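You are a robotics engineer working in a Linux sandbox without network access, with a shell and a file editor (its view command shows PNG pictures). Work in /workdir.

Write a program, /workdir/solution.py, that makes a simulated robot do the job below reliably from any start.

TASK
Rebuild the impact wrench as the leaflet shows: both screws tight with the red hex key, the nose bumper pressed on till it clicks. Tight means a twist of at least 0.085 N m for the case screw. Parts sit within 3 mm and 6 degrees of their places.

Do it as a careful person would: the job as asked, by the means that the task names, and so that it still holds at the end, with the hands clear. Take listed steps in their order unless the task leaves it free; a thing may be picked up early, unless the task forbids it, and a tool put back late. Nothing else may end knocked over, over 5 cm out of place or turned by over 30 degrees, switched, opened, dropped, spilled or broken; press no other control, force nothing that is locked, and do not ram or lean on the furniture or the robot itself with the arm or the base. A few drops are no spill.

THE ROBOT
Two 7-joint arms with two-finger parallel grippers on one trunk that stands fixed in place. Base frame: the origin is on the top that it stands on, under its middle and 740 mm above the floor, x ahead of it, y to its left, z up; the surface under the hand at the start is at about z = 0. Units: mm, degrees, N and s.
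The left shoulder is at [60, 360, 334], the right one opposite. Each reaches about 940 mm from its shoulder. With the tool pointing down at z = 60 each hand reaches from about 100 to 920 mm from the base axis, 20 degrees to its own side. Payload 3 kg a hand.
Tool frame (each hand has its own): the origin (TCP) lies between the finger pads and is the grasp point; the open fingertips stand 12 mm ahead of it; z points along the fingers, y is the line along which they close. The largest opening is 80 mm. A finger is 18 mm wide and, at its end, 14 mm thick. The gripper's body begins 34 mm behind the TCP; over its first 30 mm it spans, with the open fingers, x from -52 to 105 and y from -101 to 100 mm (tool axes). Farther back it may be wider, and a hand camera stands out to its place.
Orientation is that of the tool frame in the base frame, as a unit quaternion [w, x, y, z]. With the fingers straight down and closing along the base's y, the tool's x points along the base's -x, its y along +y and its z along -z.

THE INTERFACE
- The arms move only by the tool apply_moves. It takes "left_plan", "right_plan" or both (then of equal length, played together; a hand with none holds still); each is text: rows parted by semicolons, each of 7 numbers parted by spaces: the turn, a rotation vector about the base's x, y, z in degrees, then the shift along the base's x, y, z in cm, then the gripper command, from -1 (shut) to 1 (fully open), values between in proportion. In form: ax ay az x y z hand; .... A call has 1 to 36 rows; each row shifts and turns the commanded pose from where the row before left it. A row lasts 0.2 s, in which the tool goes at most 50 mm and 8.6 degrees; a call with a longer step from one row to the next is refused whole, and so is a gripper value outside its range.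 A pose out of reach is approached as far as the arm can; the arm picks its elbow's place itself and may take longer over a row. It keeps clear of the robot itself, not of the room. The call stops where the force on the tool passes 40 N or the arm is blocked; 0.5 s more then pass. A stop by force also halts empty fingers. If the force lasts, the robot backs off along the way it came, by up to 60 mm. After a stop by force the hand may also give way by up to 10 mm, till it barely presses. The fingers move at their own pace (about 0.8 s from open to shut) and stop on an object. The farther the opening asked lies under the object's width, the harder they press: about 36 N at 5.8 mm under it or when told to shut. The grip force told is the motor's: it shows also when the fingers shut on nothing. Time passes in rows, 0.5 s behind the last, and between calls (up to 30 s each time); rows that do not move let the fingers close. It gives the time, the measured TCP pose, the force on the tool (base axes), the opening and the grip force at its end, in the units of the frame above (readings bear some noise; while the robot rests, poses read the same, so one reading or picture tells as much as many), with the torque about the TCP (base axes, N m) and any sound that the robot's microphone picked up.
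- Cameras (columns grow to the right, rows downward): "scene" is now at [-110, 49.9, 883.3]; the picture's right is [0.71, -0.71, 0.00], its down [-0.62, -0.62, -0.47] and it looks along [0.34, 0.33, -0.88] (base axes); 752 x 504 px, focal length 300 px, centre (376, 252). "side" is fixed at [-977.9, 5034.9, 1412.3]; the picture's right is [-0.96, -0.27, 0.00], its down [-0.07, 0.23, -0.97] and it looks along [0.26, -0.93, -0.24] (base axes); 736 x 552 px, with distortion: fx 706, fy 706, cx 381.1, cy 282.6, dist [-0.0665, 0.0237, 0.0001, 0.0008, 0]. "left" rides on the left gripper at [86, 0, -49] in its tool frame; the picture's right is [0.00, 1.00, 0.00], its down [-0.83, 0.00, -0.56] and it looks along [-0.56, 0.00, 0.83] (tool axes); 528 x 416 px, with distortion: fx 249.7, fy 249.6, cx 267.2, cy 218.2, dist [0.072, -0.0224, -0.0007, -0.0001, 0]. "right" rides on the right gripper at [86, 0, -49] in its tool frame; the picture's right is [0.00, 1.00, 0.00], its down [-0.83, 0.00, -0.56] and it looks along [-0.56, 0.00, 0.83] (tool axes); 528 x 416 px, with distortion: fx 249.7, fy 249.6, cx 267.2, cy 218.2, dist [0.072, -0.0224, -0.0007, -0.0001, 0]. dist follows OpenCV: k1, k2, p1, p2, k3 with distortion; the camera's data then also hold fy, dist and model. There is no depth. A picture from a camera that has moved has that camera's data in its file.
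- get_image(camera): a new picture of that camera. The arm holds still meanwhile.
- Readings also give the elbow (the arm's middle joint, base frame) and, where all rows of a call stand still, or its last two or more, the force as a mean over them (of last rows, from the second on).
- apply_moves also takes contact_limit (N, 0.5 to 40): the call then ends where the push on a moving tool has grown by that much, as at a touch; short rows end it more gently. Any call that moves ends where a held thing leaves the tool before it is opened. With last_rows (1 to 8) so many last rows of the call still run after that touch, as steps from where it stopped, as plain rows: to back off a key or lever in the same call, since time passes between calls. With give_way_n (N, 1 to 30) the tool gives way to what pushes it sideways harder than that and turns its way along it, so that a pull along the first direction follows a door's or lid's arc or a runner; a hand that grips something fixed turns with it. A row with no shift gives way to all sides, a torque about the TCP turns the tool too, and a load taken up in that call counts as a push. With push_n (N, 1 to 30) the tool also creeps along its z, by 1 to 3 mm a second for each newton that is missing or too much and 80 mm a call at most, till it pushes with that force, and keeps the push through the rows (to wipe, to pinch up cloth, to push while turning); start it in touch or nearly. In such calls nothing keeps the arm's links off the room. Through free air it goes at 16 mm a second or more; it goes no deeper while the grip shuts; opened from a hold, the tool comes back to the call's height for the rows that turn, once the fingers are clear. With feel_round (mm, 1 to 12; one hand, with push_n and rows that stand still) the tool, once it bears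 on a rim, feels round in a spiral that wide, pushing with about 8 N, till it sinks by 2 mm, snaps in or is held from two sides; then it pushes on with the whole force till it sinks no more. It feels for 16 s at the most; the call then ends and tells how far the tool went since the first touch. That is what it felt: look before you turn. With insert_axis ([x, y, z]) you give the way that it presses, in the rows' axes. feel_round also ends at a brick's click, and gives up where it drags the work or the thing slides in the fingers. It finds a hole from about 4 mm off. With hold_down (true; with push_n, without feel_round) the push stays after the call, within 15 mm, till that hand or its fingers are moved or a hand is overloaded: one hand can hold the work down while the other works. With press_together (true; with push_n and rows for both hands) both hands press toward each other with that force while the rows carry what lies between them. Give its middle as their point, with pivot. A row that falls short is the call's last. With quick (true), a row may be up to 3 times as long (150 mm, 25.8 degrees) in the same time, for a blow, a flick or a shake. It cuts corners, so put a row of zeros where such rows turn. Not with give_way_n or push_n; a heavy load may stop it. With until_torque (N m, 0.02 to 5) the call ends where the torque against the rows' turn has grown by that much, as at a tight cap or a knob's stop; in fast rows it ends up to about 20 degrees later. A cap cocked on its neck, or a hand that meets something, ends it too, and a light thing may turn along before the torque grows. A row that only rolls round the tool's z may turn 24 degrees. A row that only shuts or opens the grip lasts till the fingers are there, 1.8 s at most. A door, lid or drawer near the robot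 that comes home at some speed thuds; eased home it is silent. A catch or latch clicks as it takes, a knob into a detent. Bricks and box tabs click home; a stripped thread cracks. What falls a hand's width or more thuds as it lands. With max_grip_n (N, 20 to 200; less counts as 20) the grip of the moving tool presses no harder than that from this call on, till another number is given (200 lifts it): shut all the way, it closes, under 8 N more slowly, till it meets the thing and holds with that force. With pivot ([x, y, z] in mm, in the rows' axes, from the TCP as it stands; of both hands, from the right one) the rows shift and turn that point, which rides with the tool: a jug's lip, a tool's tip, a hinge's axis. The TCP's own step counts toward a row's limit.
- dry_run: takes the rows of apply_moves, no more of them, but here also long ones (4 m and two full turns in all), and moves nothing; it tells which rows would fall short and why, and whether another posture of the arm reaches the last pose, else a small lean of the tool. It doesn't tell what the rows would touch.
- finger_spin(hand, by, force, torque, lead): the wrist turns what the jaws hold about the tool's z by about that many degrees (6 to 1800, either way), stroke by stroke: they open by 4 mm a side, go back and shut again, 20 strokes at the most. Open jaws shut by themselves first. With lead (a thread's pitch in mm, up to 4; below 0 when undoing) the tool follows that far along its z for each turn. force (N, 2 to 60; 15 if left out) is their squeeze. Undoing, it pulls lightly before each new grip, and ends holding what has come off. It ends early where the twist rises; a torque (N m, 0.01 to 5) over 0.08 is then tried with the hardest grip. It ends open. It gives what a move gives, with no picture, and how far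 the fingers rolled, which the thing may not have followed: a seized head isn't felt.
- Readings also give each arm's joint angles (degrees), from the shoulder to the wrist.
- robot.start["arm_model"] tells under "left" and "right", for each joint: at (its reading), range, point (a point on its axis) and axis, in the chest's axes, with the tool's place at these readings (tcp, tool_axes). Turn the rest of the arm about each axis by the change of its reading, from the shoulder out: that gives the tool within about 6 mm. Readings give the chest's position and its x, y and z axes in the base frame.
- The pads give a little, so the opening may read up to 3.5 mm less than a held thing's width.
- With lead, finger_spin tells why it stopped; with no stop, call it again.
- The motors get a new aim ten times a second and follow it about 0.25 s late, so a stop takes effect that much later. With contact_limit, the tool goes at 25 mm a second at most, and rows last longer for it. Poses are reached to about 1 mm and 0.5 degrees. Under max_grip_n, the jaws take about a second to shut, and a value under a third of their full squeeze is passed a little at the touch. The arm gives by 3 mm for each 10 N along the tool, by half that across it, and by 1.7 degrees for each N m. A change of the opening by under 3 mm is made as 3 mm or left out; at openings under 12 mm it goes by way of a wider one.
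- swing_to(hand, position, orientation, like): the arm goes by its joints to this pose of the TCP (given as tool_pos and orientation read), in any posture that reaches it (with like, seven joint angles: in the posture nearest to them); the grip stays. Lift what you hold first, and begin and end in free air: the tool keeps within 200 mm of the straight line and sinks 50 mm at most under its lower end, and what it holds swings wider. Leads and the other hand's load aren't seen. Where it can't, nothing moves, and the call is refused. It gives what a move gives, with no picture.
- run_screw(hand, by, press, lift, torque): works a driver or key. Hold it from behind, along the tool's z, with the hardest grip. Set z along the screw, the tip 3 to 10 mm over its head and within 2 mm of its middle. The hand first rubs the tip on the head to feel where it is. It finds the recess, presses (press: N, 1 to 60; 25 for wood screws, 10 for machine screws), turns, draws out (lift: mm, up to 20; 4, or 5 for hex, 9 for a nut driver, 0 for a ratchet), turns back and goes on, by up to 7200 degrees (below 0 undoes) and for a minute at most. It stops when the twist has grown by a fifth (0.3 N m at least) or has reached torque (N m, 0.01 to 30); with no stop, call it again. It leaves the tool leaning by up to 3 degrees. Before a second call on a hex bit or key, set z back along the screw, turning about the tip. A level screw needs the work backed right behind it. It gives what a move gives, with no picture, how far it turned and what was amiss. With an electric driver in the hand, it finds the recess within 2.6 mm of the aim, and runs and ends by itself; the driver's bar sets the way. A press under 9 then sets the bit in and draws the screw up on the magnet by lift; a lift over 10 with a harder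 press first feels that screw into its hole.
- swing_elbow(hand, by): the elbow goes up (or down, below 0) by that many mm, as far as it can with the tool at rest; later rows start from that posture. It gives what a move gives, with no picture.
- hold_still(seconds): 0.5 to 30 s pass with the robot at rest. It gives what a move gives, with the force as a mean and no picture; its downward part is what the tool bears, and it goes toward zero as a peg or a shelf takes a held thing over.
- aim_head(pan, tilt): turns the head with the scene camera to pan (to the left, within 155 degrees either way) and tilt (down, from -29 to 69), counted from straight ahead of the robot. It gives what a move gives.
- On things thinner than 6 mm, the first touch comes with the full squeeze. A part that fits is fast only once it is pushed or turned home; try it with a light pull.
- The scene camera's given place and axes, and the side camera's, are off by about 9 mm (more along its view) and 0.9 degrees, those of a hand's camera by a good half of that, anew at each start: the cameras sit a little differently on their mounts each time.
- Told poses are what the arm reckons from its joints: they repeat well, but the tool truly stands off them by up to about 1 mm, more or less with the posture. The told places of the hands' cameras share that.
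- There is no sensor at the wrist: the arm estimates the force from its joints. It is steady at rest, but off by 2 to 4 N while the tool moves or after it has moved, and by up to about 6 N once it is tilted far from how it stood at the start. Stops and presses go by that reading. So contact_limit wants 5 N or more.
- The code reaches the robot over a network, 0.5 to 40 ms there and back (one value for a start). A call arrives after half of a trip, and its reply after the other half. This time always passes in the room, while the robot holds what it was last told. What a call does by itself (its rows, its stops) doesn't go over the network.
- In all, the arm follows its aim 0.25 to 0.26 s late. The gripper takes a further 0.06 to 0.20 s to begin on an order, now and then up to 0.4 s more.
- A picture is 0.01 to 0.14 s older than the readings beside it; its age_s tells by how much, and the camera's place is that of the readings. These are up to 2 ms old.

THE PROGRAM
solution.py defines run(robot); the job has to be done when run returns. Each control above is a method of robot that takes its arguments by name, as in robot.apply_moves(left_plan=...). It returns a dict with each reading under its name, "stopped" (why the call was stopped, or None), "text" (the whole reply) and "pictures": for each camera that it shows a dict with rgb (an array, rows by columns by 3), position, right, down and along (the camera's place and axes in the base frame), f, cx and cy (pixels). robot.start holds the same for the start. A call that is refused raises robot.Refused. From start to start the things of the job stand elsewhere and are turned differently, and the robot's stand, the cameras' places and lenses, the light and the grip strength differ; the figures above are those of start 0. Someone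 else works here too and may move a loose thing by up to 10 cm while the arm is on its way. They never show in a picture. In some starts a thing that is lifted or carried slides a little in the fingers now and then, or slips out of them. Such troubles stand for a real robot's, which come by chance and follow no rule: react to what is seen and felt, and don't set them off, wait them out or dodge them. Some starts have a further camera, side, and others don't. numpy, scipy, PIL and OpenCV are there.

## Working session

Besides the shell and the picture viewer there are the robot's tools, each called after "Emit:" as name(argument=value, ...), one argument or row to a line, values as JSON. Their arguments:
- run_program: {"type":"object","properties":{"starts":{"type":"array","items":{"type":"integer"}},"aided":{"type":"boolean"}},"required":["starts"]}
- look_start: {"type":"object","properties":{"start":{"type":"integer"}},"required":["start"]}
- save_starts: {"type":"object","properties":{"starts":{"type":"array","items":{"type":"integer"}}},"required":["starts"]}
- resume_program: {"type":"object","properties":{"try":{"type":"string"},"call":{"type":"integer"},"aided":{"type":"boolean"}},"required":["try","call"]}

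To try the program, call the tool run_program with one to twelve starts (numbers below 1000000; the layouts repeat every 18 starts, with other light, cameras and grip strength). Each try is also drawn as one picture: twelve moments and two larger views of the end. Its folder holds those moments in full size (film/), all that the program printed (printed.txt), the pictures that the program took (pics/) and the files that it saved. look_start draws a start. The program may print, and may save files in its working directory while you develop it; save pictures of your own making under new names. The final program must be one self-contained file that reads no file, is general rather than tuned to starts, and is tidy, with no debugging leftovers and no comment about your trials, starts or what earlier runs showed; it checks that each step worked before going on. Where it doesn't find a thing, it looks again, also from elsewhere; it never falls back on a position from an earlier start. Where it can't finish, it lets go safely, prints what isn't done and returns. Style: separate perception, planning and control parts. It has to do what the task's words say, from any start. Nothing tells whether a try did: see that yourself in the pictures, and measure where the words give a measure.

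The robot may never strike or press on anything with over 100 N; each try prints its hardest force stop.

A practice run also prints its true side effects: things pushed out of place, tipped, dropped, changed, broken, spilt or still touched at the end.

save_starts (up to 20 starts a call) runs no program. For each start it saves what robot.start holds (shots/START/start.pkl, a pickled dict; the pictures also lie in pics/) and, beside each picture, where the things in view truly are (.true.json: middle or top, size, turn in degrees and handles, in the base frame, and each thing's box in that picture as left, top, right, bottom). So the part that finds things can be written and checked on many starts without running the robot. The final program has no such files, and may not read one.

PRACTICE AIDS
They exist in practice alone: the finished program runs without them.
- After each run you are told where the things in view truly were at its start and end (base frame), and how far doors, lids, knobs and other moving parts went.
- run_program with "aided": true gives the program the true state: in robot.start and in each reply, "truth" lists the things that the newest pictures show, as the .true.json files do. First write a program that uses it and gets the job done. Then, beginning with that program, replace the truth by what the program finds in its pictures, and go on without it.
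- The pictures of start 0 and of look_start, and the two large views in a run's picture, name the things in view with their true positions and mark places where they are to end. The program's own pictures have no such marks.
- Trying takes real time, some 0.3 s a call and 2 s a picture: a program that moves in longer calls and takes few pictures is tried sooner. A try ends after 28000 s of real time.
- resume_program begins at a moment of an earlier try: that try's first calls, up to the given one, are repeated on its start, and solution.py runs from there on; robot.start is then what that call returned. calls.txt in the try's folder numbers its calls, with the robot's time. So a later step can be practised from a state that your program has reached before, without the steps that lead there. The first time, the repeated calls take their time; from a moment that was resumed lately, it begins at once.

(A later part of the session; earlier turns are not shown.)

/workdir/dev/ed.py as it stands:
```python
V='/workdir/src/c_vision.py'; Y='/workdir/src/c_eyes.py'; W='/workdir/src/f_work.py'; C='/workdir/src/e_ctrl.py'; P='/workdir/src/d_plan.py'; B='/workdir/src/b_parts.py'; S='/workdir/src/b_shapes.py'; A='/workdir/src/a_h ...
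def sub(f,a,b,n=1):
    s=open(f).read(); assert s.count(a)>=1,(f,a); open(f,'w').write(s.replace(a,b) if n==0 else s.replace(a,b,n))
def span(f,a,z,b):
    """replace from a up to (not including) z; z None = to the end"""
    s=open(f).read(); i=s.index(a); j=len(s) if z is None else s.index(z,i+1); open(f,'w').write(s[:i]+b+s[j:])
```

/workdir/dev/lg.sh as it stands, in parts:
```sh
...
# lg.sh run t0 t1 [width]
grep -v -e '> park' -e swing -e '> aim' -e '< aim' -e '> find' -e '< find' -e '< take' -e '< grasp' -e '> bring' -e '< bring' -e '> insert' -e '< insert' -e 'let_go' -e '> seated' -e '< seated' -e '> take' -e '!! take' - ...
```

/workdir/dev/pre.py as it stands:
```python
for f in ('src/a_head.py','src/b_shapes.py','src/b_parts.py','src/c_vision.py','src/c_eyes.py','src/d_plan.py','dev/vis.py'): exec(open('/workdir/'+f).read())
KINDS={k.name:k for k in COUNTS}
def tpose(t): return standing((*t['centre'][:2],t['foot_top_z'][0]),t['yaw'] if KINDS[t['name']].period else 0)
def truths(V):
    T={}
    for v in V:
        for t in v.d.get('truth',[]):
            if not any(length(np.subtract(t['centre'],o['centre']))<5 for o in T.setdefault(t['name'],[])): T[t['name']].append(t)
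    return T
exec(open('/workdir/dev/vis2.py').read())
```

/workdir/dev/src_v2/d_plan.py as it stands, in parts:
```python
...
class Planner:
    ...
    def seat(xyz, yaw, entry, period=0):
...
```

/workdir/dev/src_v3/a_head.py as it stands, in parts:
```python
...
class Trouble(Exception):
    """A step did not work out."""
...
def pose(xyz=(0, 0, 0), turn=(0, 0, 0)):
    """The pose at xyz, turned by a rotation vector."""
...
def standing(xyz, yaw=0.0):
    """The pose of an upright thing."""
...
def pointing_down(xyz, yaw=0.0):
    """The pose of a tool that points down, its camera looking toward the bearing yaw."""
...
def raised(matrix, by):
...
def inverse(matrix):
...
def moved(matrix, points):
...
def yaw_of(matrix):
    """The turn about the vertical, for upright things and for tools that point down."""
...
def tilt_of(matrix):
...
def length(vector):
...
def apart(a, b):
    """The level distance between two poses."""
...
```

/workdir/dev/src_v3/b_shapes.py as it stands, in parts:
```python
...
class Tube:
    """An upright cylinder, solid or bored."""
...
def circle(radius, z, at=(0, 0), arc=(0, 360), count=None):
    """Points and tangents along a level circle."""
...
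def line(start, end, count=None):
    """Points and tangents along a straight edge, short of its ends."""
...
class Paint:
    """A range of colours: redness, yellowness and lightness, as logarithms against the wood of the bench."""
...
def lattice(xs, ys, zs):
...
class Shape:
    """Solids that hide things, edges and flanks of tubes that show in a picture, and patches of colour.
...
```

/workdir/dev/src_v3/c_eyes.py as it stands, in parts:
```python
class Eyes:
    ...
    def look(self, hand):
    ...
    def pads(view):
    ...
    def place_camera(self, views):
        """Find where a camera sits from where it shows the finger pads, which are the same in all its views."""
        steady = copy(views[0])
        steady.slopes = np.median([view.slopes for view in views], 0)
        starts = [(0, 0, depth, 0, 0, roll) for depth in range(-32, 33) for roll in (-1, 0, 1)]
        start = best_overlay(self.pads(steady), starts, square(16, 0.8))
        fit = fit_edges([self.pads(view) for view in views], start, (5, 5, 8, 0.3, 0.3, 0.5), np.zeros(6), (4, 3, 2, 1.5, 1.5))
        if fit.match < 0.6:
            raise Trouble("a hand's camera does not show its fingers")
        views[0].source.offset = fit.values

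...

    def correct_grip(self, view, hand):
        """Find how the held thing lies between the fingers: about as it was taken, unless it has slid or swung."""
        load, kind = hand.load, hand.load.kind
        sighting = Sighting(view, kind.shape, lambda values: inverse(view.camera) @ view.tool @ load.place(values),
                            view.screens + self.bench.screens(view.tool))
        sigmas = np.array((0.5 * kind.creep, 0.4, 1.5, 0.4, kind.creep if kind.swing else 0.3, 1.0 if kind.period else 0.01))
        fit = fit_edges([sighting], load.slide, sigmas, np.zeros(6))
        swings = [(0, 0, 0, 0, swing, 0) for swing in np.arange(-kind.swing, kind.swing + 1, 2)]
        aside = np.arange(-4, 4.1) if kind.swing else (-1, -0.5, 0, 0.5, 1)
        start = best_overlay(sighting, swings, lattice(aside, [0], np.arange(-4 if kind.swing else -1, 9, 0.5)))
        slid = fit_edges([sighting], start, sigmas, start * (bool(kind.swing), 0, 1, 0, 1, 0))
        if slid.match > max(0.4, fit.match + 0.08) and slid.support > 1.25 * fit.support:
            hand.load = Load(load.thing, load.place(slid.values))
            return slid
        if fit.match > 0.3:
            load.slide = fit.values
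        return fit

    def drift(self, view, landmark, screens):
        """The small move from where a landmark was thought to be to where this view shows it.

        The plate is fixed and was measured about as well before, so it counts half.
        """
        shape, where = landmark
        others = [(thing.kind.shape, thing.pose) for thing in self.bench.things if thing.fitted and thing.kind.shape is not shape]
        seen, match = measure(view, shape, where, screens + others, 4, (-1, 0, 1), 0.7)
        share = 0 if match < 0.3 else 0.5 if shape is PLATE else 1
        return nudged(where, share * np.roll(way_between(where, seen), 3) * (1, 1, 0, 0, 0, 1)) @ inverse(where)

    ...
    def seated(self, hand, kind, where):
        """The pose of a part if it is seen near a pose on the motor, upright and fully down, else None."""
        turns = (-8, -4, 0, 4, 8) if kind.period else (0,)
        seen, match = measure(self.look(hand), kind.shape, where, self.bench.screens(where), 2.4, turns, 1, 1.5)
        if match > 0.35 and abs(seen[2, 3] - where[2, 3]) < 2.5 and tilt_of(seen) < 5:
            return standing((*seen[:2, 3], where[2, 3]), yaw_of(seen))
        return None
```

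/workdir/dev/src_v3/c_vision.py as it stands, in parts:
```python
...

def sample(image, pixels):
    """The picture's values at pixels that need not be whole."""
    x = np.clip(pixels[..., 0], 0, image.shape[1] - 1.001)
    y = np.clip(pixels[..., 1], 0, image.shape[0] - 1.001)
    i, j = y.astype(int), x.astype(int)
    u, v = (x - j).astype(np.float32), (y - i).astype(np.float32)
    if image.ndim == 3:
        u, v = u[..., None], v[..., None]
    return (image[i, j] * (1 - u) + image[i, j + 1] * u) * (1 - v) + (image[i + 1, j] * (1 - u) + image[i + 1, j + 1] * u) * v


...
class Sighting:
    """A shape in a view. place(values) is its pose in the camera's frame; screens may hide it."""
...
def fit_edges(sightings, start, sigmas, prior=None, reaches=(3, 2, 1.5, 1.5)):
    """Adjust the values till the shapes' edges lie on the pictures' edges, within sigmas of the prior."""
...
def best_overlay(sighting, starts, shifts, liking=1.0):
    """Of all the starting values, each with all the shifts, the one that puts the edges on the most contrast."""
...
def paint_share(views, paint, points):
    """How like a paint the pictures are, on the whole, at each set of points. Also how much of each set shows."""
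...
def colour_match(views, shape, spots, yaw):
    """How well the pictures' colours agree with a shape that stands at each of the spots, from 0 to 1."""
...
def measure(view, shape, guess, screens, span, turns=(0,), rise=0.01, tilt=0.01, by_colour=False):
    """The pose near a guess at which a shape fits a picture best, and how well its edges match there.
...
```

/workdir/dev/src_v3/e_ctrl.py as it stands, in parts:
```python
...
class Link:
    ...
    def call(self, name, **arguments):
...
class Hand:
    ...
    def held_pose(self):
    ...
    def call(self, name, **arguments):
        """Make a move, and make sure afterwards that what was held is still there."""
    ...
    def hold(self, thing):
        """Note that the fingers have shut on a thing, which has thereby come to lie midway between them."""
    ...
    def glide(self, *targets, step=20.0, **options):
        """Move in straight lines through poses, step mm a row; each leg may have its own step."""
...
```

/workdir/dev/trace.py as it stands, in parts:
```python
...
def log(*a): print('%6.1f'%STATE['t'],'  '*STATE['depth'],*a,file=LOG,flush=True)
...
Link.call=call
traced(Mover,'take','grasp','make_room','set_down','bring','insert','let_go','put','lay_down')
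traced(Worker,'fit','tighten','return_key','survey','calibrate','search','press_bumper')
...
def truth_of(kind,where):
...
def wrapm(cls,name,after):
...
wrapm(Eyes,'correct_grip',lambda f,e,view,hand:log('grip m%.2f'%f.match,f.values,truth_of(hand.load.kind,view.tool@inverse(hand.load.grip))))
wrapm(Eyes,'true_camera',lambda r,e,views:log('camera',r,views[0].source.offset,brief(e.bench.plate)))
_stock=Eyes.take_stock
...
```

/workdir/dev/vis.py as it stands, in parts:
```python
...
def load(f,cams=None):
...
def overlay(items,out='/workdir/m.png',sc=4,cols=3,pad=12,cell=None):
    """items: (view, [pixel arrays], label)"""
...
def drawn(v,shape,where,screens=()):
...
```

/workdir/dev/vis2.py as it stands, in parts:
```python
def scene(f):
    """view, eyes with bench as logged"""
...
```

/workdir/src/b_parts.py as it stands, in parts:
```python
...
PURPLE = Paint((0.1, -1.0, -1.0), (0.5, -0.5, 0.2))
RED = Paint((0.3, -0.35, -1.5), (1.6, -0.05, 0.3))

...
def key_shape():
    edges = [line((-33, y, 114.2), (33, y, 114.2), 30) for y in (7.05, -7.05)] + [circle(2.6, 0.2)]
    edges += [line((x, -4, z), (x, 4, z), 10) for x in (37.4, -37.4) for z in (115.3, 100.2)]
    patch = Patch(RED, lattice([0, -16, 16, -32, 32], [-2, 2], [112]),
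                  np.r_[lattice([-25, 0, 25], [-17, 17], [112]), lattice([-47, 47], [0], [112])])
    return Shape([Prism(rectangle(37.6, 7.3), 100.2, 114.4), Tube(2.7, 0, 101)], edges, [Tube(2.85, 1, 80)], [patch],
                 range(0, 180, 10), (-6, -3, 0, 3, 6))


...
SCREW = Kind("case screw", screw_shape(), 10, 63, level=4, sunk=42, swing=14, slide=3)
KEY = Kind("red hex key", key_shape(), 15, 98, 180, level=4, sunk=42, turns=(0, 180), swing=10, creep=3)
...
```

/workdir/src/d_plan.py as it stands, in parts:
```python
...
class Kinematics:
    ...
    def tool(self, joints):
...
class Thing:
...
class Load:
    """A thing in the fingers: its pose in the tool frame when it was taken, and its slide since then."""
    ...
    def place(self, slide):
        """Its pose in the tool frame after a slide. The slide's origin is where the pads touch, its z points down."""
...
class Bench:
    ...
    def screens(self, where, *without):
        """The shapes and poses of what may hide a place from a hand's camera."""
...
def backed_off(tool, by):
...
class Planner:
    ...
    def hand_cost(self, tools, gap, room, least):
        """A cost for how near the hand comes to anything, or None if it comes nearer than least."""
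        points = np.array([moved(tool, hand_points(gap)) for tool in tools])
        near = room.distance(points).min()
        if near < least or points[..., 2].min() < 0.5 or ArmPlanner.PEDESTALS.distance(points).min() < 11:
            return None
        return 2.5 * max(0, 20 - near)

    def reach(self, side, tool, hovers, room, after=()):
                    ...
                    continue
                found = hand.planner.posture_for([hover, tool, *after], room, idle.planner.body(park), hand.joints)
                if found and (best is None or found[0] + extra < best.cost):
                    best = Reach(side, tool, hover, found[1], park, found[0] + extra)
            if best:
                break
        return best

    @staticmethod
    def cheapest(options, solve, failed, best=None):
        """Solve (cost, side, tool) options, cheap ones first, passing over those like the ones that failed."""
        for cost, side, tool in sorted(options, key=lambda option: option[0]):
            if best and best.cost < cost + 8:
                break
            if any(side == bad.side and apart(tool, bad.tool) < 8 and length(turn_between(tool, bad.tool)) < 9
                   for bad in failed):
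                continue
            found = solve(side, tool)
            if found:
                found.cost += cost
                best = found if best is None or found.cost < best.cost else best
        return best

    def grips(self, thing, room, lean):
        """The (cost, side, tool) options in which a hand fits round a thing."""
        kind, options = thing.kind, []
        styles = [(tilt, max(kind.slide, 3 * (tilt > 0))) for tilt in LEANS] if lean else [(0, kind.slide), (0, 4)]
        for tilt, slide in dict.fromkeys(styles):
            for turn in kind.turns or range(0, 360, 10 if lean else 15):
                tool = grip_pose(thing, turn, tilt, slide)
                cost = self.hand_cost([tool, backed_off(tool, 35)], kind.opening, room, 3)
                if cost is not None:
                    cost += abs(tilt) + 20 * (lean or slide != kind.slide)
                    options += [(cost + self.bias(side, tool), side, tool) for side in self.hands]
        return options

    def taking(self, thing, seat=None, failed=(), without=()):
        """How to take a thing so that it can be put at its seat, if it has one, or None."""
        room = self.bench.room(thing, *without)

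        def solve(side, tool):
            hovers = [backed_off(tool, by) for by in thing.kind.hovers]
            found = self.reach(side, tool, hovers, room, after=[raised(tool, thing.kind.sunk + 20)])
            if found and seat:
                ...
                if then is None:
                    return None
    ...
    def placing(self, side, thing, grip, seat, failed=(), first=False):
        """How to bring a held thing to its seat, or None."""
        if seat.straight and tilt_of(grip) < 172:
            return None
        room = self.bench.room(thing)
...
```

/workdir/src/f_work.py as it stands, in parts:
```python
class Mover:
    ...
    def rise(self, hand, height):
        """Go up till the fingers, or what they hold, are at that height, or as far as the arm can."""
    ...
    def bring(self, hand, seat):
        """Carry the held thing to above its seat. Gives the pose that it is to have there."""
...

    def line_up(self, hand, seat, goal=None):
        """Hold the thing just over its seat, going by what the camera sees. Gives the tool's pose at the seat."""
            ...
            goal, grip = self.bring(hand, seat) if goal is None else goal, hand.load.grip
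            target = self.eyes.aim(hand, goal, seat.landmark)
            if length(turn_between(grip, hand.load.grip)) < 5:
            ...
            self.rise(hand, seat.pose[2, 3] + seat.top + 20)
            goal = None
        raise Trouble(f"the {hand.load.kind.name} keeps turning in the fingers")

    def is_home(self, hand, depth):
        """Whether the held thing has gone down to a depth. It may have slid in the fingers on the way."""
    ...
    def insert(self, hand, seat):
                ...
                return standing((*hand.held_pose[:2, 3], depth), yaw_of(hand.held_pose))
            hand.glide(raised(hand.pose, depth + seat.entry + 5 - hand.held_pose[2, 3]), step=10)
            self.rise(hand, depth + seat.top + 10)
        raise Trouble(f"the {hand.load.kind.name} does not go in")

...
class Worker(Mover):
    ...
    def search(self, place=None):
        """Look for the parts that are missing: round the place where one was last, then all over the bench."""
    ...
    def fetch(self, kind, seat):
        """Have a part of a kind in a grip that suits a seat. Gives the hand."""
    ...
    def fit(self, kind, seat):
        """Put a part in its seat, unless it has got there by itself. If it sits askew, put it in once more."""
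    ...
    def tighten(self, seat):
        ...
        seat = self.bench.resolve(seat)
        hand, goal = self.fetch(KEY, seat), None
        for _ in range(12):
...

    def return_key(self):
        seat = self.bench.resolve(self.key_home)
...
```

View /workdir/runs/032_start57/film.png

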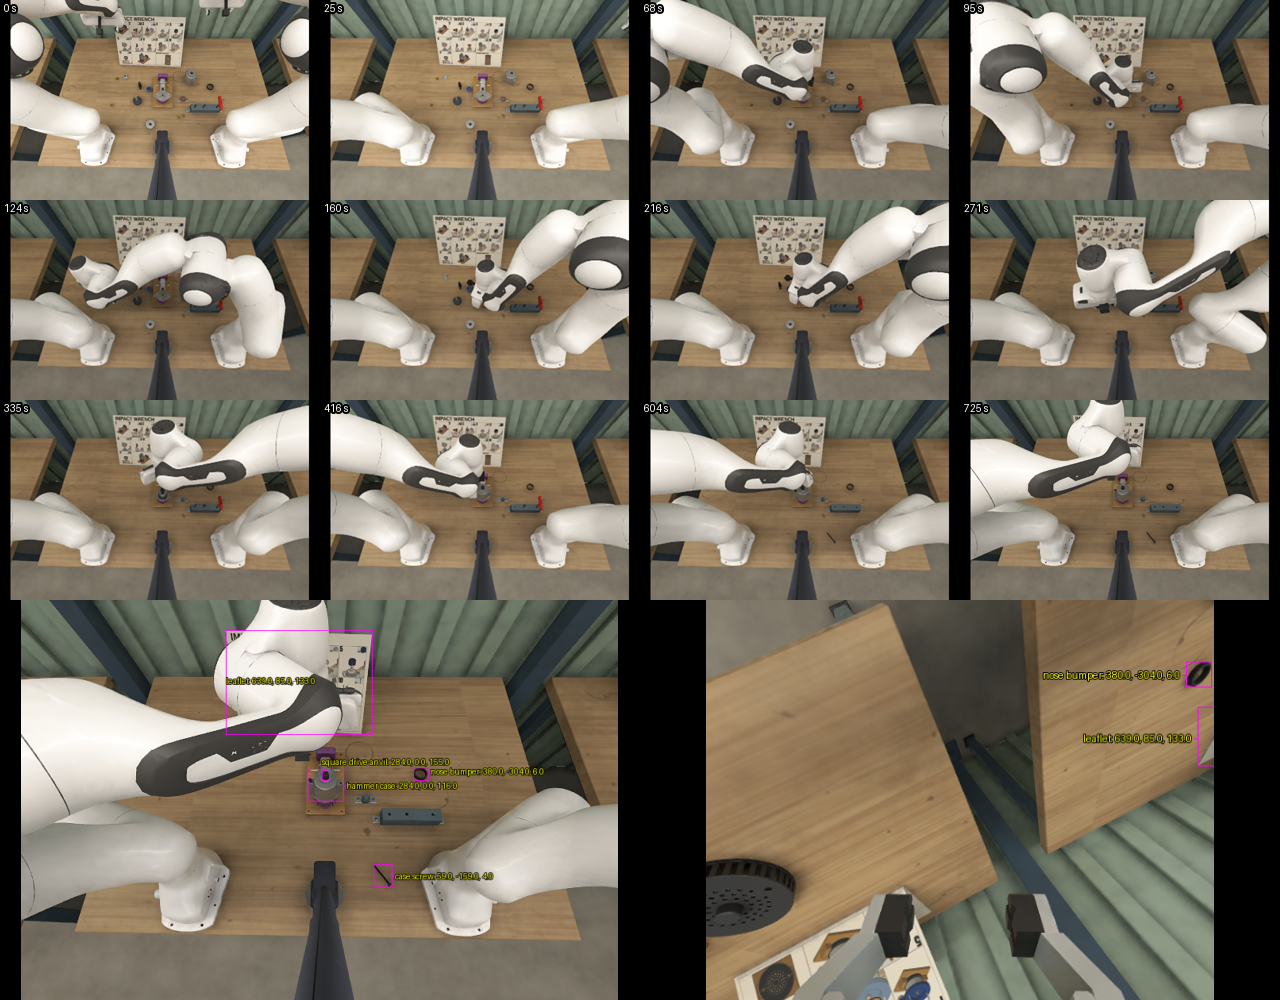

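```bash
cd /workdir; cat > dev/t45.py <<'EOF'
exec(open('/workdir/dev/pre.py').read())
_,E,_=scene('/workdir/runs/031_start57/0400*.pkl')
def key_shape2(ns,ne,nt):
    edges = [line((-33, y, 114.2), (33, y, 114.2), ns) for y in (7.05, -7.05)] + [circle(2.6, 0.2,count=nt)]
    edges += [line((x, -4, z), (x, 4, z), ne) for x in (37.4, -37.4) for z in (115.3, 100.2)]
    return Shape(KEY.shape.solids, edges, [Tube(2.85, 1, 80)])
def steady(views):
    v=copy(views[-1]); v.slopes=np.median([w.slopes for w in views],0); return v
items=[]
for k in range(7):
    V=[load(f,E.cameras) for f in sorted(glob.glob('/workdir/runs/032_start57/*_s%d.pkl'%k))]
    v=steady(V); t=[t for t in v.d['truth'] if t['name']=='red hex key']
    if not t: continue
    t=t[0]; ld=Load(Thing(KEY,pose()),inverse(pointing_down((0,0,110),0)))
    for shape in (KEY.shape,key_shape2(20,20,40)):
        t0=time.time()
        s=Sighting(v,shape,lambda x:inverse(v.camera)@v.tool@ld.place(x),v.screens)
        fits=[]
        for sw in np.arange(-24,25,2):
            st=best_overlay(s,[(0,0,0,r,sw,0) for r in (-2,0,2)],lattice(np.arange(-6,7),[0],np.arange(-4,14,.5)))
            fits.append(fit_edges([s],st,(1.5,.4,1.5,1,2,1),st*(1,0,1,1,1,0),reaches=(3,2,1.5)))
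        fits.sort(key=lambda f:-f.support); fit=fits[0]
        w=v.tool@ld.place(fit.values); e=v.tool[:3,:3].T@(moved(w,(0,0,58))-t['centre'])
        print(k,t['tilt'],fit.values.round(1),'m%.2f'%fit.match,e.round(1),round(tilt_of(w)-t['tilt']),[(round(f.support),round(f.values[4])) for f in fits[:5]],'%.1fs'%(time.time()-t0))
    v.rgb=np.clip(np.dstack([length(v.slopes)*12]*3),0,255); items.append((v,drawn(v,KEY.shape,w)+[np.array([[200,90],[330,403.]])],v.name))
overlay(items,cell=520,cols=7,pad=0)
EOF
python3 dev/t45.py
```

```text
0 1 [-0.1  0.3  0.2  1.7 -0.8  0.1] m0.63 [ 0.5 -0.4  0.9] 1 [(59, -1), (53, 1), (51, -6), (50, -1), (49, -4)] 0.6s
0 1 [-0.4  0.3  0.5  1.5 -1.   0.1] m0.64 [ 0.  -0.2  1.3] 1 [(74, -1), (62, -6), (59, -5), (59, 2), (58, -3)] 0.7s
1 1 [-0.1  0.3  0.1  1.8 -0.7  0.1] m0.63 [ 0.4 -0.2  1. ] 1 [(60, -1), (58, -1), (51, 1), (49, 8), (47, -6)] 0.6s
1 1 [-0.2  0.3  0.2  1.7 -0.7  0.1] m0.62 [ 0.3 -0.1  1.1] 1 [(71, -1), (65, 3), (60, -6), (57, 12), (55, -4)] 0.7s
2 1 [-0.   0.1 -0.2  2.4 -1.8  0.1] m0.64 [ 0.8 -2.   1.5] 2 [(63, -2), (60, -3), (59, -1), (50, 16), (50, -6)] 0.7s
2 1 [-0.6  0.5  0.3 -0.1 -2.3  0.1] m0.63 [-0.1  0.4  2. ] 1 [(73, -2), (65, -3), (59, 10), (58, -12), (56, 0)] 0.7s
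3 10 [-1.4  0.3 -1.4  0.7 -9.5  0.1] m0.72 [ 2.  -0.   0.9] 0 [(65, -9), (65, -10), (45, -7), (44, -12), (43, -14)] 0.6s
3 10 [ -2.5   0.3  -0.5   0.6 -10.6   0. ] m0.71 [0.  0.1 1.7] 1 [(75, -11), (75, -11), (67, -9), (52, -6), (45, 7)] 0.7s
4 32 [ -3.2  -0.4  -4.1   2.1 -10.1   0.7] m0.53 [13.3 -2.2 16.9] -22 [(42, -10), (39, -13), (39, -20), (38, 6), (36, 16)] 0.7s
4 32 [ -3.5  -0.4  -3.9   2.2 -10.4   0.7] m0.54 [12.8 -2.2 17.1] -22 [(52, -10), (48, -14), (47, -12), (45, -20), (44, 6)] 0.7s
5 43 [ 0.9 -0.2  7.  -1.9 15.9  2.2] m0.46 [46.2  1.7 32.2] -27 [(43, 16), (43, 6), (42, 14), (42, -11), (42, -12)] 0.6s
5 43 [ -3.6  -0.4  -3.5   2.1 -11.3   0.9] m0.55 [20.2 -2.  22.6] -31 [(52, -11), (52, -11), (50, 6), (44, 5), (43, 13)] 0.7s
6 44 [ -4.9  -0.4  -2.4   1.9 -12.4   1. ] m0.57 [18.4 -2.5 22.6] -32 [(45, -12), (44, -11), (40, 4), (38, -18), (37, -21)] 0.6s
6 44 [ -3.4  -0.3  -3.8   2.1 -10.8   1. ] m0.56 [21.2 -2.5 21.6] -33 [(55, -11), (53, -11), (47, 4), (46, -22), (45, -21)] 0.7s
```

View /workdir/m.png

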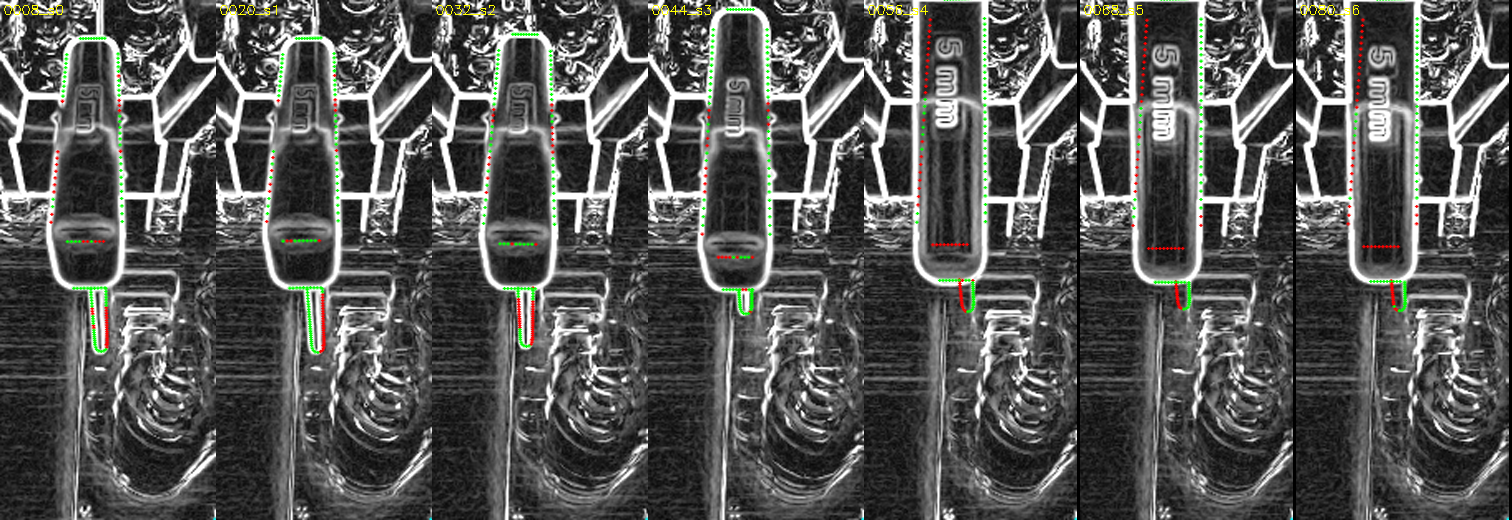

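```bash
cd /workdir; cat > dev/slips.py <<'EOF'
import glob,re,sys,pickle,os
n=0
for r in sorted(glob.glob('/workdir/runs/*')):
    if os.path.basename(r)[:3]<sys.argv[1] or not os.path.exists(r+'/log.txt'): continue
    L=open(r+'/log.txt').read().split('\n'); n+=1
    for i,l in enumerate(L):
        if 'left the tool' in l or (re.search(r'gap (0|1)\.\d ',l) and any('Gone' in x for x in L[i+1:i+4])):
            g=[x for x in L[i+1:i+6] if 'Gone' in x]
            if not g: continue
            kind=re.search(r"Gone\('the (.*?) does",g[0])[1]; c=int(re.search(r'#(\d+)',l)[1]); out=None
            for f in sorted(glob.glob(r+'/0*.pkl')):
                if int(os.path.basename(f)[:4])>c:
                    T=[(t['centre'],t['tilt']) for t in pickle.load(open(f,'rb')).get('truth',[]) if t['name']==kind]
                    if T: out=T; break
            m=re.search(r'#\d+ (\w+) \w <(\S+) (\S+) (\S+)',l)
            print(os.path.basename(r)[:3],r[-2:],kind.split()[-1],m[1],m[2],m[3],m[4],'->',out)
print(n)
EOF
python3 dev/slips.py 023 | cut -c1-190
```

```text
026 36 hammer apply 267.9 277.0 134.8 -> [([261.0, 255.0, 13.0], 0)]
028 46 hammer swing 328.4 -122.1 207.3 -> [([383.0, -345.0, 13.0], 180)]
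028 49 gear swing 241.1 62.3 184.5 -> [([237.0, 67.0, 5.0], 0), ([299.0, -100.0, 75.0], 0), ([278.0, -88.0, 75.0], 0)]
029 44 case apply 406.2 -295.0 178.2 -> [([389.0, -292.0, 46.0], 0)]
029 44 key apply 224.7 -211.1 160.9 -> [([223.0, -210.0, 62.0], 2)]
029 46 anvil apply 300.5 139.7 91.8 -> [([302.0, 139.0, 25.0], 0)]
030 46 anvil apply 302.3 137.0 111.3 -> [([301.0, 138.0, 25.0], 0)]
030 46 anvil apply 300.4 138.2 146.0 -> [([302.0, 137.0, 25.0], 0)]
031 55 spindle apply 253.1 34.2 152.8 -> [([248.0, 12.0, 34.0], 0)]
031 55 anvil swing 390.4 56.1 178.9 -> [([400.0, 72.0, 25.0], 0)]
33
```

```bash
cd /workdir; for r in 026_start36 027_start38 030_start44 030_start46 031_start54 031_start55 031_start56 031_start58 031_start60; do grep -h 'run_s.*twist' runs/$r/log.txt | sed -e "s/{'by.*15}//; s/F \[.*\] gap//; s/  */ /g" | cut -c1-200 | sed "s/^/$r/"; done; grep -n -B3 -A3 'seated' runs/031_start54/log.txt | grep -A2 -B2 'case screw' | cut -c1-150 | tail -30
```

```text
027_start381176.2 #594 run_s l <285.6 -43.5 240.1 y-146.9 t3.0> 15.0 turned: 292.0 | stopped: the twist has grown
027_start381438.3 #632 run_s l <284.9 46.2 238.8 y129.2 t2.5> 15.0 turned: 314.0 | stopped: the twist has grown
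030_start44 820.4 #394 run_s l <284.7 140.9 243.4 y-160.9 t0.5> 14.3 turned: 5.0 | stopped: the twist has grown
030_start441019.0 #417 run_s l <285.6 58.7 253.2 y-155.4 t1.6> 13.9 turned: 52.0 | stopped: the twist has grown
030_start46 884.7 #495 run_s l <285.3 -58.4 241.1 y175.0 t3.2> 15.0 turned: 4.0 | stopped: the twist has grown
030_start461261.5 #536 run_s l <288.2 -144.5 240.2 y-130.5 t6.0> 15.0 turned: 232.0 | stopped: the twist has grown
031_start541447.7 #864 run_s l <285.3 109.4 240.6 y-138.4 t1.1> 15.0 turned: 343.0 | stopped: the twist has grown
031_start541590.9 #894 run_s l <285.6 194.2 215.3 y-10.1 t5.4> 14.5 stops so far: 1, the hardest at 46 N | turned: 21.0 | stopped: the twist has grown
031_start551218.8 #801 run_s l <277.5 -139.5 179.6 y-101.5 t1.7> 15.2 stops so far: 1, the hardest at 47 N | turned: 27.0 | stopped: the twist has grown
031_start551298.5 #818 run_s l <293.0 -60.7 179.5 y-88.7 t3.3> 15.2 stops so far: 1, the hardest at 47 N | turned: 4.0 | stopped: the twist has grown
031_start56 683.7 #405 run_s l <284.7 43.2 240.9 y147.8 t1.2> 15.1 turned: 197.0 | stopped: the twist has grown
031_start56 904.5 #434 run_s l <284.3 -39.5 240.3 y-168.4 t1.6> 15.1 turned: 207.0 | stopped: the twist has grown
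031_start58 734.4 #388 run_s l <283.7 140.9 240.8 y-59.6 t1.7> 15.0 turned: 168.0 | stopped: the twist has grown
031_start58 975.8 #417 run_s l <286.0 57.7 239.6 y-102.0 t2.3> 15.0 turned: 65.0 | stopped: the twist has grown
031_start60 768.3 #397 run_s l <284.9 40.7 240.1 y-118.2 t0.7> 14.8 turned: 19.0 | stopped: the twist has grown
031_start601051.6 #432 run_s l <286.5 -41.2 238.5 y-159.3 t4.8> 14.8 turned: 114.0 | stopped: the twist has grown
1033- 979.0      measure case screw m0.00 [0. 0. 0. 0. 0. 0.] err[ 0.3 -1.8 -0.1] yaw-0 tilt1
1034- 982.6    #652 swing r <199.2 165.9 510.7 y-150.6 t20.0> F [-0.3  0.9  0.4] gap 79.7  dq3 
1035- 985.3    #653 swing r <592.4 -405.5 508.6 y92.4 t17.6> F [-0.2 -1.4  0.8] gap 79.7  dq2 
--
1037- 990.2    #655 swing l <520.9 485.2 365.3 y-102.0 t15.1> F [0.8 1.2 0.3] gap 80.1  dq1 
1038- 993.0    #656 swing l <320.0 76.4 240.6 y137.4 t4.4> F [0.  0.3 0.8] gap 80.1  dq1 
1039: 993.0    > seated left case screw <284.3 109.2 69.0 y-90.4 t0.0>
1040- 993.0      measure case screw m0.74 [-0.3  1.7  0.2 -0.8 -0.2 -0. ] err[-0.1  0.3  0.1] yaw-0 tilt1
1041: 993.0    < seated <284.1 110.9 69.0 y-90.4 t0.0>
1042- 993.0  > fit case screw seat<-41.0 0.0 -1.0 y-0.0 t0.0>
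1043- 993.0    > take screw<224.6 -84.8 4.0 y0.0 t0.0> seat<284.9 191.2 69.0 y-90.4 t0.0>
1044- 993.0      > grasp screw<224.6 -84.8 4.0 y0.0 t0.0> Reach(left <224.6 -81.8 79.0 y-90.0 t0.0> hover72 c69 q[ 58.   5.  11. 143.  -2.  32. -19.])
--
1267-1253.3    #822 swing r <158.3 110.5 300.7 y60.0 t14.3> F [-2.2  0.1 -0.9] gap 79.7  dq1 
1268-1257.7    #823 swing r <319.8 422.7 250.4 y-150.1 t14.1> F [-1.1 -0.5  1.5] gap 79.7  dq2 
1269-1257.7  > fit case screw seat<-41.0 0.0 -1.0 y-0.0 t0.0>
1270:1257.7    > seated left case screw <284.9 191.2 69.0 y-90.4 t0.0>
1271-1257.7      measure case screw m0.00 [0. 0. 0. 0. 0. 0.] err[-0.1 82.2 -0.1] yaw-0 tilt0
1272-1261.3    #826 swing r <204.5 163.7 511.1 y-151.1 t20.1> F [0.8 0.8 0.1] gap 79.7  dq4 
1273-1263.3    #827 swing r <591.4 -411.4 510.7 y92.0 t18.1> F [0.3 1.3 1.3] gap 79.7  dq1 
--
1275-1267.5    #829 swing l <482.9 506.0 359.0 y-102.9 t18.3> F [0.7 0.5 2.5] gap 80.1  dq0 
1276-1269.7    #830 swing l <320.8 157.9 239.7 y137.0 t4.1> F [0.6 0.  1.4] gap 80.1  dq2 
1277:1269.7    > seated left case screw <284.9 191.2 69.0 y-90.4 t0.0>
1278-1269.7      measure case screw m0.34 [ 1.3 -1.4 -0.3  0.7  0.6  0. ] err[ 1.5 80.3 -0.4] yaw-0 tilt0
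1279-1275.7    #832 swing l <238.4 176.9 240.5 y17.3 t4.2> F [0.4 0.  0.1] gap 80.1  dq1 
1280:1275.7    > seated left case screw <284.9 191.2 69.0 y-90.4 t0.0>
1281-1275.7      measure case screw m0.38 [-0.8 -0.6 -0.2  0.2 -0.4 -0. ] err[-1.2 81.4 -0.3] yaw-0 tilt0
1282:1275.7    < seated <284.0 190.5 69.0 y-90.4 t0.0>
1283-1275.7  > tighten seat<41.0 0.0 71.0 y-0.0 t0.0>
```

```bash
cd /workdir; cat > dev/t46.py <<'EOF'
exec(open('/workdir/dev/pre.py').read())
import re,collections
D=collections.defaultdict(list)
for r in sorted(glob.glob('/workdir/runs/02[6-9]*')+glob.glob('/workdir/runs/03[01]*')):
    if not os.path.exists(r+'/log.txt'): continue
    fs=sorted(glob.glob(r+'/*_seated*.pkl')); L=re.findall(r'> seated \w+ (.*?) <(\S+) (\S+) (\S+) y(\S+) t',open(r+'/log.txt').read())
    if len(fs)!=len(L): print('skip',r); continue
    for f,(n,x,y,z,yaw) in zip(fs,L):
        k=KINDS[n]; where=standing((float(x),float(y),float(z)),float(yaw)); v,E,H=scene(f)
        turns = (-8, -4, 0, 4, 8) if k.period else (0,)
        seen, match = measure(v, k.shape, where, E.bench.screens(where), 2.4, turns, 1, 1.5)
        T=[t for t in v.d['truth'] if t['name']==n]; c=moved(where,(0,0,k.height/2))
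        ok=any(length(c-t['centre'])<4.5 for t in T)
        pts=moved(seen,k.shape.patches[0].inside); share=paint_share([v],k.shape.patches[0].paint,pts)[0]
        D[n,ok].append((match,share,colour_match([v],k.shape,seen[None,:3,3],yaw_of(seen))[0]))
for (n,ok),a in sorted(D.items()):
    a=np.array(a); a=a[a[:,0]>0.25]
    if len(a): print(n[-8:],ok,len(a),'match',np.sort(a[:,0])[[0,min(2,len(a)-1),len(a)//2,-1]],'share',np.sort(a[:,1])[[0,min(2,len(a)-1),len(a)//2,-1]])
print(np.array(D['case screw',True]).T.round(2)[:2]); print(np.array(D['case screw',False]).T.round(2)[:2])
EOF
python3 dev/t46.py
```

```text
skip /workdir/runs/026_start36
se screw False 10 match [0.28 0.31 0.34 0.58] share [0.   0.22 0.29 0.75]
se screw True 32 match [0.55 0.56 0.64 0.75] share [0.71 0.86 0.91 1.  ]
mer case True 17 match [0.58 0.69 0.71 0.76] share [0.51 0.67 0.75 0.82]
r spring True 19 match [0.6  0.63 0.66 0.75] share [0.75 0.75 0.75 0.9 ]
e bumper True 8 match [0.67 0.68 0.74 0.79] share [0.78 0.88 0.88 0.95]
net gear False 5 match [0.29 0.32 0.32 0.45] share [0.   0.   0.   0.09]
net gear True 58 match [0.42 0.45 0.56 0.75] share [0.08 0.69 1.   1.  ]
 spindle True 19 match [0.65 0.69 0.74 0.84] share [0.75 0.76 0.83 0.89]
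ing seat True 19 match [0.69 0.71 0.78 0.86] share [0.47 0.58 0.68 0.76]
ve anvil True 18 match [0.53 0.62 0.66 0.76] share [0.68 0.83 1.   1.  ]
g hammer True 22 match [0.6  0.62 0.68 0.73] share [0.27 0.36 0.82 0.97]
t washer True 17 match [0.62 0.69 0.77 0.79] share [0.35 0.45 0.61 0.75]
[[0.69 0.55 0.65 0.7  0.58 0.57 0.58 0.66 0.63 0.63 0.72 0.6  0.64 0.71 0.6  0.56 0.69 0.7  0.55 0.73 0.64 0.65 0.   0.74 0.63 0.64 0.75 0.58 0.72 0.56 0.68 0.63 0.74]
 [0.86 0.86 0.86 0.98 0.87 1.   0.86 0.91 0.88 1.   0.93 0.88 1.   0.88 0.89 1.   1.   1.   0.86 0.81 0.86 1.   0.   1.   0.71 0.95 1.   0.86 0.86 0.92 0.86 1.   1.  ]]
[[0.48 0.   0.34 0.38 0.   0.31 0.33 0.   0.58 0.15 0.31 0.29 0.   0.28 0.42]
 [0.57 0.   0.29 0.29 0.   0.71 0.75 0.   0.29 0.47 0.03 0.41 0.   0.   0.22]]
```

```bash
cd /workdir; cat > /tmp/e2.py <<'EOF'
exec(open('/workdir/dev/ed.py').read())
sub(P,"        return 2.5 * max(0, 20 - near)\n","        return 2.5 * max(0, 20 - near) + 80 * max(0, 0.3 - near)\n")
sub(P,"        if seat.straight and tilt_of(grip) < 172:\n","        if seat.straight and (tilt_of(grip) < 174 or grip[2, 3] > thing.kind.height):\n")
sub(B,"""y, 114.2), 30) for y in (7.05, -7.05)] + [circle(2.6, 0.2)]
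    edges += [line((x, -4, z), (x, 4, z), 10)""","""y, 114.2), 20) for y in (7.05, -7.05)] + [circle(2.6, 0.2, count=40)]
    edges += [line((x, -4, z), (x, 4, z), 20)""")
sub(B,"RED = Paint((0.3, -0.35, -1.5), (1.6, -0.05, 0.3))","RED = Paint((0.3, -0.35, -2.5), (3.0, -0.02, 0.3))")
sub(V,"def sample(image, pixels):",'''def steady(views):
    """The last of a camera's views, with only the edges that stay put: those of the fingers and of what they hold."""
    view = copy(views[-1])
    view.slopes = np.median([each.slopes for each in views], 0)
    return view


def sample(image, pixels):''')
sub(Y,"""        steady = copy(views[0])
        steady.slopes = np.median([view.slopes for view in views], 0)
""","")
sub(Y,"self.pads(steady)","self.pads(steady(views))")
span(Y,"    def correct_grip","    def drift",'''    @staticmethod
    def held(view, load, screens=()):
        return Sighting(view, load.kind.shape, lambda values: inverse(view.camera) @ view.tool @ load.place(values),
                        [*view.screens, *screens])

    def correct_grip(self, view, hand):
        """Find how the held thing lies between the fingers: about as it was taken, unless it has slid or swung."""
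        load, kind = hand.load, hand.load.kind
        sighting = self.held(view, load, self.bench.screens(view.tool))
        sigmas = np.array((0.5 * kind.creep, 0.4, 1.5, 0.4, kind.creep if kind.swing else 0.3, 1.0 if kind.period else 0.01))
        fit = fit_edges([sighting], load.slide, sigmas, np.zeros(6))
        swings = [(0, 0, 0, 0, swing, 0) for swing in np.arange(-kind.swing, kind.swing + 1, 2)]
        aside = np.arange(-4, 4.1) if kind.swing else (-1, -0.5, 0, 0.5, 1)
        start = best_overlay(sighting, swings, lattice(aside, [0], np.arange(-4 if kind.swing else -1, 9, 0.5)))
        slid = fit_edges([sighting], start, sigmas, start * (bool(kind.swing), 0, 1, 0, 1, 0))
        if slid.match > max(0.4, fit.match + 0.08) and slid.support > 1.25 * fit.support:
            hand.load = Load(load.thing, load.place(slid.values))
            return slid
        if fit.match > 0.3:
            load.slide = fit.values
        return fit

    def refind_grip(self, views, hand):
        """Find anew how a long thing lies in the fingers, from pictures in which it has different backgrounds."""
        sighting = self.held(steady(views), hand.load)
        shifts, sigmas = lattice(np.arange(-5, 6), [0], np.arange(-4, 10, 0.5)), (1.5, 0.4, 1.5, 1, 2, 1)
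        starts = [best_overlay(sighting, [(0, 0, 0, roll, swing, 0) for roll in (-4, -2, 0, 2, 4)], shifts)
                  for swing in range(-20, 21, 2)]
        fit = max((fit_edges([sighting], start, sigmas) for start in [hand.load.slide, *starts]),
                  key=lambda fit: fit.support - length(fit.values[:3]))
        if fit.match > 0.4:
            hand.load = Load(hand.load.thing, hand.load.place(fit.values))
        return fit

''')
sub(Y,"""        if match > 0.35 and abs(seen""","""        colour = paint_share([view], patch.paint, moved(seen, patch.inside))[0]
        if match * (1 + colour) > 0.76 and abs(seen""")
sub(Y,"""        seen, match = measure(self.look(hand), kind.shape, where, self.bench.screens(where), 2.4""","""        view, patch = self.look(hand), kind.shape.patches[0]
        seen, match = measure(view, kind.shape, where, self.bench.screens(where), 2.4""")
sub(W,'''    def is_home(self''','''    def draw_out(self, hand, seat):
        """Lift the held thing clear of its seat. A long one may have been levered round: look at it on the way up."""
        hand.glide(backed_off(hand.pose, 0) if False else raised(hand.pose, max(0, seat.pose[2, 3] + seat.entry + 6 - hand.held_pose[2, 3])), step=6)
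        views = []
        for _ in range(3 if hand.load.kind in (SCREW, KEY) else 0):
            self.rise(hand, hand.held_pose[2, 3] + 25)
            views.append(self.eyes.look(hand))
        if views:
            self.eyes.refind_grip(views, hand)
        self.rise(hand, seat.pose[2, 3] + seat.top + 10)

    def is_home(self'''.replace("backed_off(hand.pose, 0) if False else ",""))
sub(W,"""            hand.glide(raised(hand.pose, depth + seat.entry + 5 - hand.held_pose[2, 3]), step=10)
            self.rise(hand, depth + seat.top + 10)
""","""            self.draw_out(hand, seat)
""")
span(W,"        hand, goal = self.fetch(KEY, seat), None","    def return_key",'''        for _ in range(16):
            hand = self.fetch(KEY, seat)
            self.line_up(hand, seat)
            reply = hand.call("run_screw", hand=hand.side, by=4000, press=10, lift=5, torque=self.TWIST)
            end = hand.pose
            hand.glide(backed_off(end, 10), step=4)
            self.draw_out(hand, seat)
            tip = end @ inverse(hand.load.grip)
            if "twist" in (reply["stopped"] or "") and 6 < seat.pose[2, 3] - tip[2, 3] < 17 and apart(tip, seat.pose) < 8:
                return
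        raise Trouble("a screw does not come tight")

''')
span(W,"    def line_up(self, hand, seat, goal=None):","            target = self.eyes.aim",'''    def line_up(self, hand, seat):
        """Hold the thing just over its seat, going by what the camera sees. Gives the tool's pose at the seat."""
        for _ in range(3):
            goal, grip = self.bring(hand, seat), hand.load.grip
''')
sub(W,"            goal = None\n","")
sub(T,"wrapm(Eyes,'true_camera'","wrapm(Eyes,'refind_grip',lambda f,e,views,hand:log('REGRIP m%.2f'%f.match,f.values,truth_of(hand.load.kind,views[-1].tool@inverse(hand.load.grip))))\nwrapm(Eyes,'true_camera'")
sub(T,"'let_go','put'","'let_go','draw_out','put'")
EOF
python3 /tmp/e2.py; bash dev/mk.sh; grep -n "def draw_out" -A14 src/f_work.py; sed -n 300,322p src/d_plan.py
```

```text
142:    def draw_out(self, hand, seat):
143-        """Lift the held thing clear of its seat. A long one may have been levered round: look at it on the way up."""
144-        hand.glide(raised(hand.pose, max(0, seat.pose[2, 3] + seat.entry + 6 - hand.held_pose[2, 3])), step=6)
145-        views = []
146-        for _ in range(3 if hand.load.kind in (SCREW, KEY) else 0):
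147-            self.rise(hand, hand.held_pose[2, 3] + 25)
148-            views.append(self.eyes.look(hand))
149-        if views:
150-            self.eyes.refind_grip(views, hand)
151-        self.rise(hand, seat.pose[2, 3] + seat.top + 10)
152-
153-    def is_home(self, hand, depth):
154-        """Whether the held thing has gone down to a depth. It may have slid in the fingers on the way."""
155-        if hand.held_pose[2, 3] - depth > 3.5:
156-            self.eyes.correct_grip(self.eyes.look(hand), hand)
        to_room = np.minimum(room.distance(centres[:, moving], 110), centres[:, moving, 2]) - radii[moving]
        outer, inner = owners >= 5, owners == 0
        own = length(centres[:, outer, None] - centres[:, None, inner]) - radii[outer, None] - radii[inner]
        fixed = np.r_[self.MAST, other + (0, 0, 0, 7)]
        others = length(centres[:, owners > 0, None] - fixed[:, :3]) - radii[owners > 0, None] - fixed[:, 3]
        pedestals = self.PEDESTALS.distance(centres[:, moving], 110) - radii[moving]
        to_robot = np.minimum.reduce([own.min((1, 2)), others.min((1, 2)), pedestals.min(1)])
        return np.minimum(to_room.min(1), to_robot + 12)

    def awkwardness(self, joints):
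        """Zero for an arm that lies in one upright plane with its joints far from their ends."""
        joints = np.atleast_2d(joints)
        swivel = np.abs(joints[:, 2]) + np.abs(joints[:, 4])
        stretched = np.maximum(0, 60 - joints[:, 3])
        return 0.15 * swivel + 1.5 * np.maximum(0, 12 - self.kinematics.margin(joints)) + 0.6 * stretched

    def posture_for(self, tools, room, other, now):
        """The cost and the posture from which the arm best slides through these poses in turn, or None."""
        options = self.kinematics.postures(tools[0])
        for joints in self.barred:
            options = options[np.abs(options - joints)[:, :6].max(1) > 12]
        if not len(options):
            return None
```

```bash
cd /workdir; grep -n "colour_match\|kind\.release\|kind\.width\|kind\.opening\|free_places\|SPARE_HOLES" src/*.py dev/trace.py | cut -c1-170
```

```text
src/c_eyes.py:90:            free = all(apart(where, thing.pose) > (kind.width + thing.kind.width) / 2 - 2 for thing in bench.things)
src/c_eyes.py:99:        colour = colour_match([view], shape, where[None, :3, 3], yaw_of(where))[0]
src/c_vision.py:234:def colour_match(views, shape, spots, yaw):
src/c_vision.py:252:    matches = np.array([colour_match(views, shape, spots, yaw) for yaw in shape.yaws])
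src/c_vision.py:275:    liking = 0.3 + np.maximum(0, colour_match([view], shape, guess[:3, 3] + shifts, yaw_of(guess))) if by_colour else 1
src/c_vision.py:288:    return where, match * colour_match(views, shape, where[None, :3, 3], yaw_of(where))[0]
src/d_plan.py:474:                cost = self.hand_cost([tool, backed_off(tool, 35)], kind.opening, room, 3)
src/d_plan.py:507:    def free_places(self, side, thing):
src/d_plan.py:510:            return [seat for seat in map(self.bench.resolve, SPARE_HOLES) if not self.bench.height_at(seat.pose, 10)]
src/d_plan.py:521:        for seat in self.free_places(hand.side, thing):
src/d_plan.py:572:            cost = self.hand_cost([tool], thing.kind.release, room, 0.3 if first else -2)
src/d_plan.py:603:SPARE_HOLES = [replace(KEY_HOME, pose=standing(hole, yaw)) for hole in SCREW_HOLES for yaw in range(0, 360, 30)]
src/e_ctrl.py:59:        if self.load and (self.gap < self.load.kind.width - 5 or "left the tool" in (reply["stopped"] or "")):
src/e_ctrl.py:61:            self.set_fingers(load.kind.release)
src/f_work.py:59:        hand.set_fingers(kind.opening)
src/f_work.py:65:            if not there or self.planner.hand_cost([tool, backed_off(tool, 35)], kind.opening, self.bench.room(thing), 1.5) is None:
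src/f_work.py:74:            if -4.5 < hand.gap - kind.width < 2:
src/f_work.py:80:            hand.set_fingers(kind.opening)
src/f_work.py:182:        hand.set_fingers(thing.kind.release)
src/f_work.py:203:        for seat in self.planner.free_places(hand.side, hand.load.thing):
```

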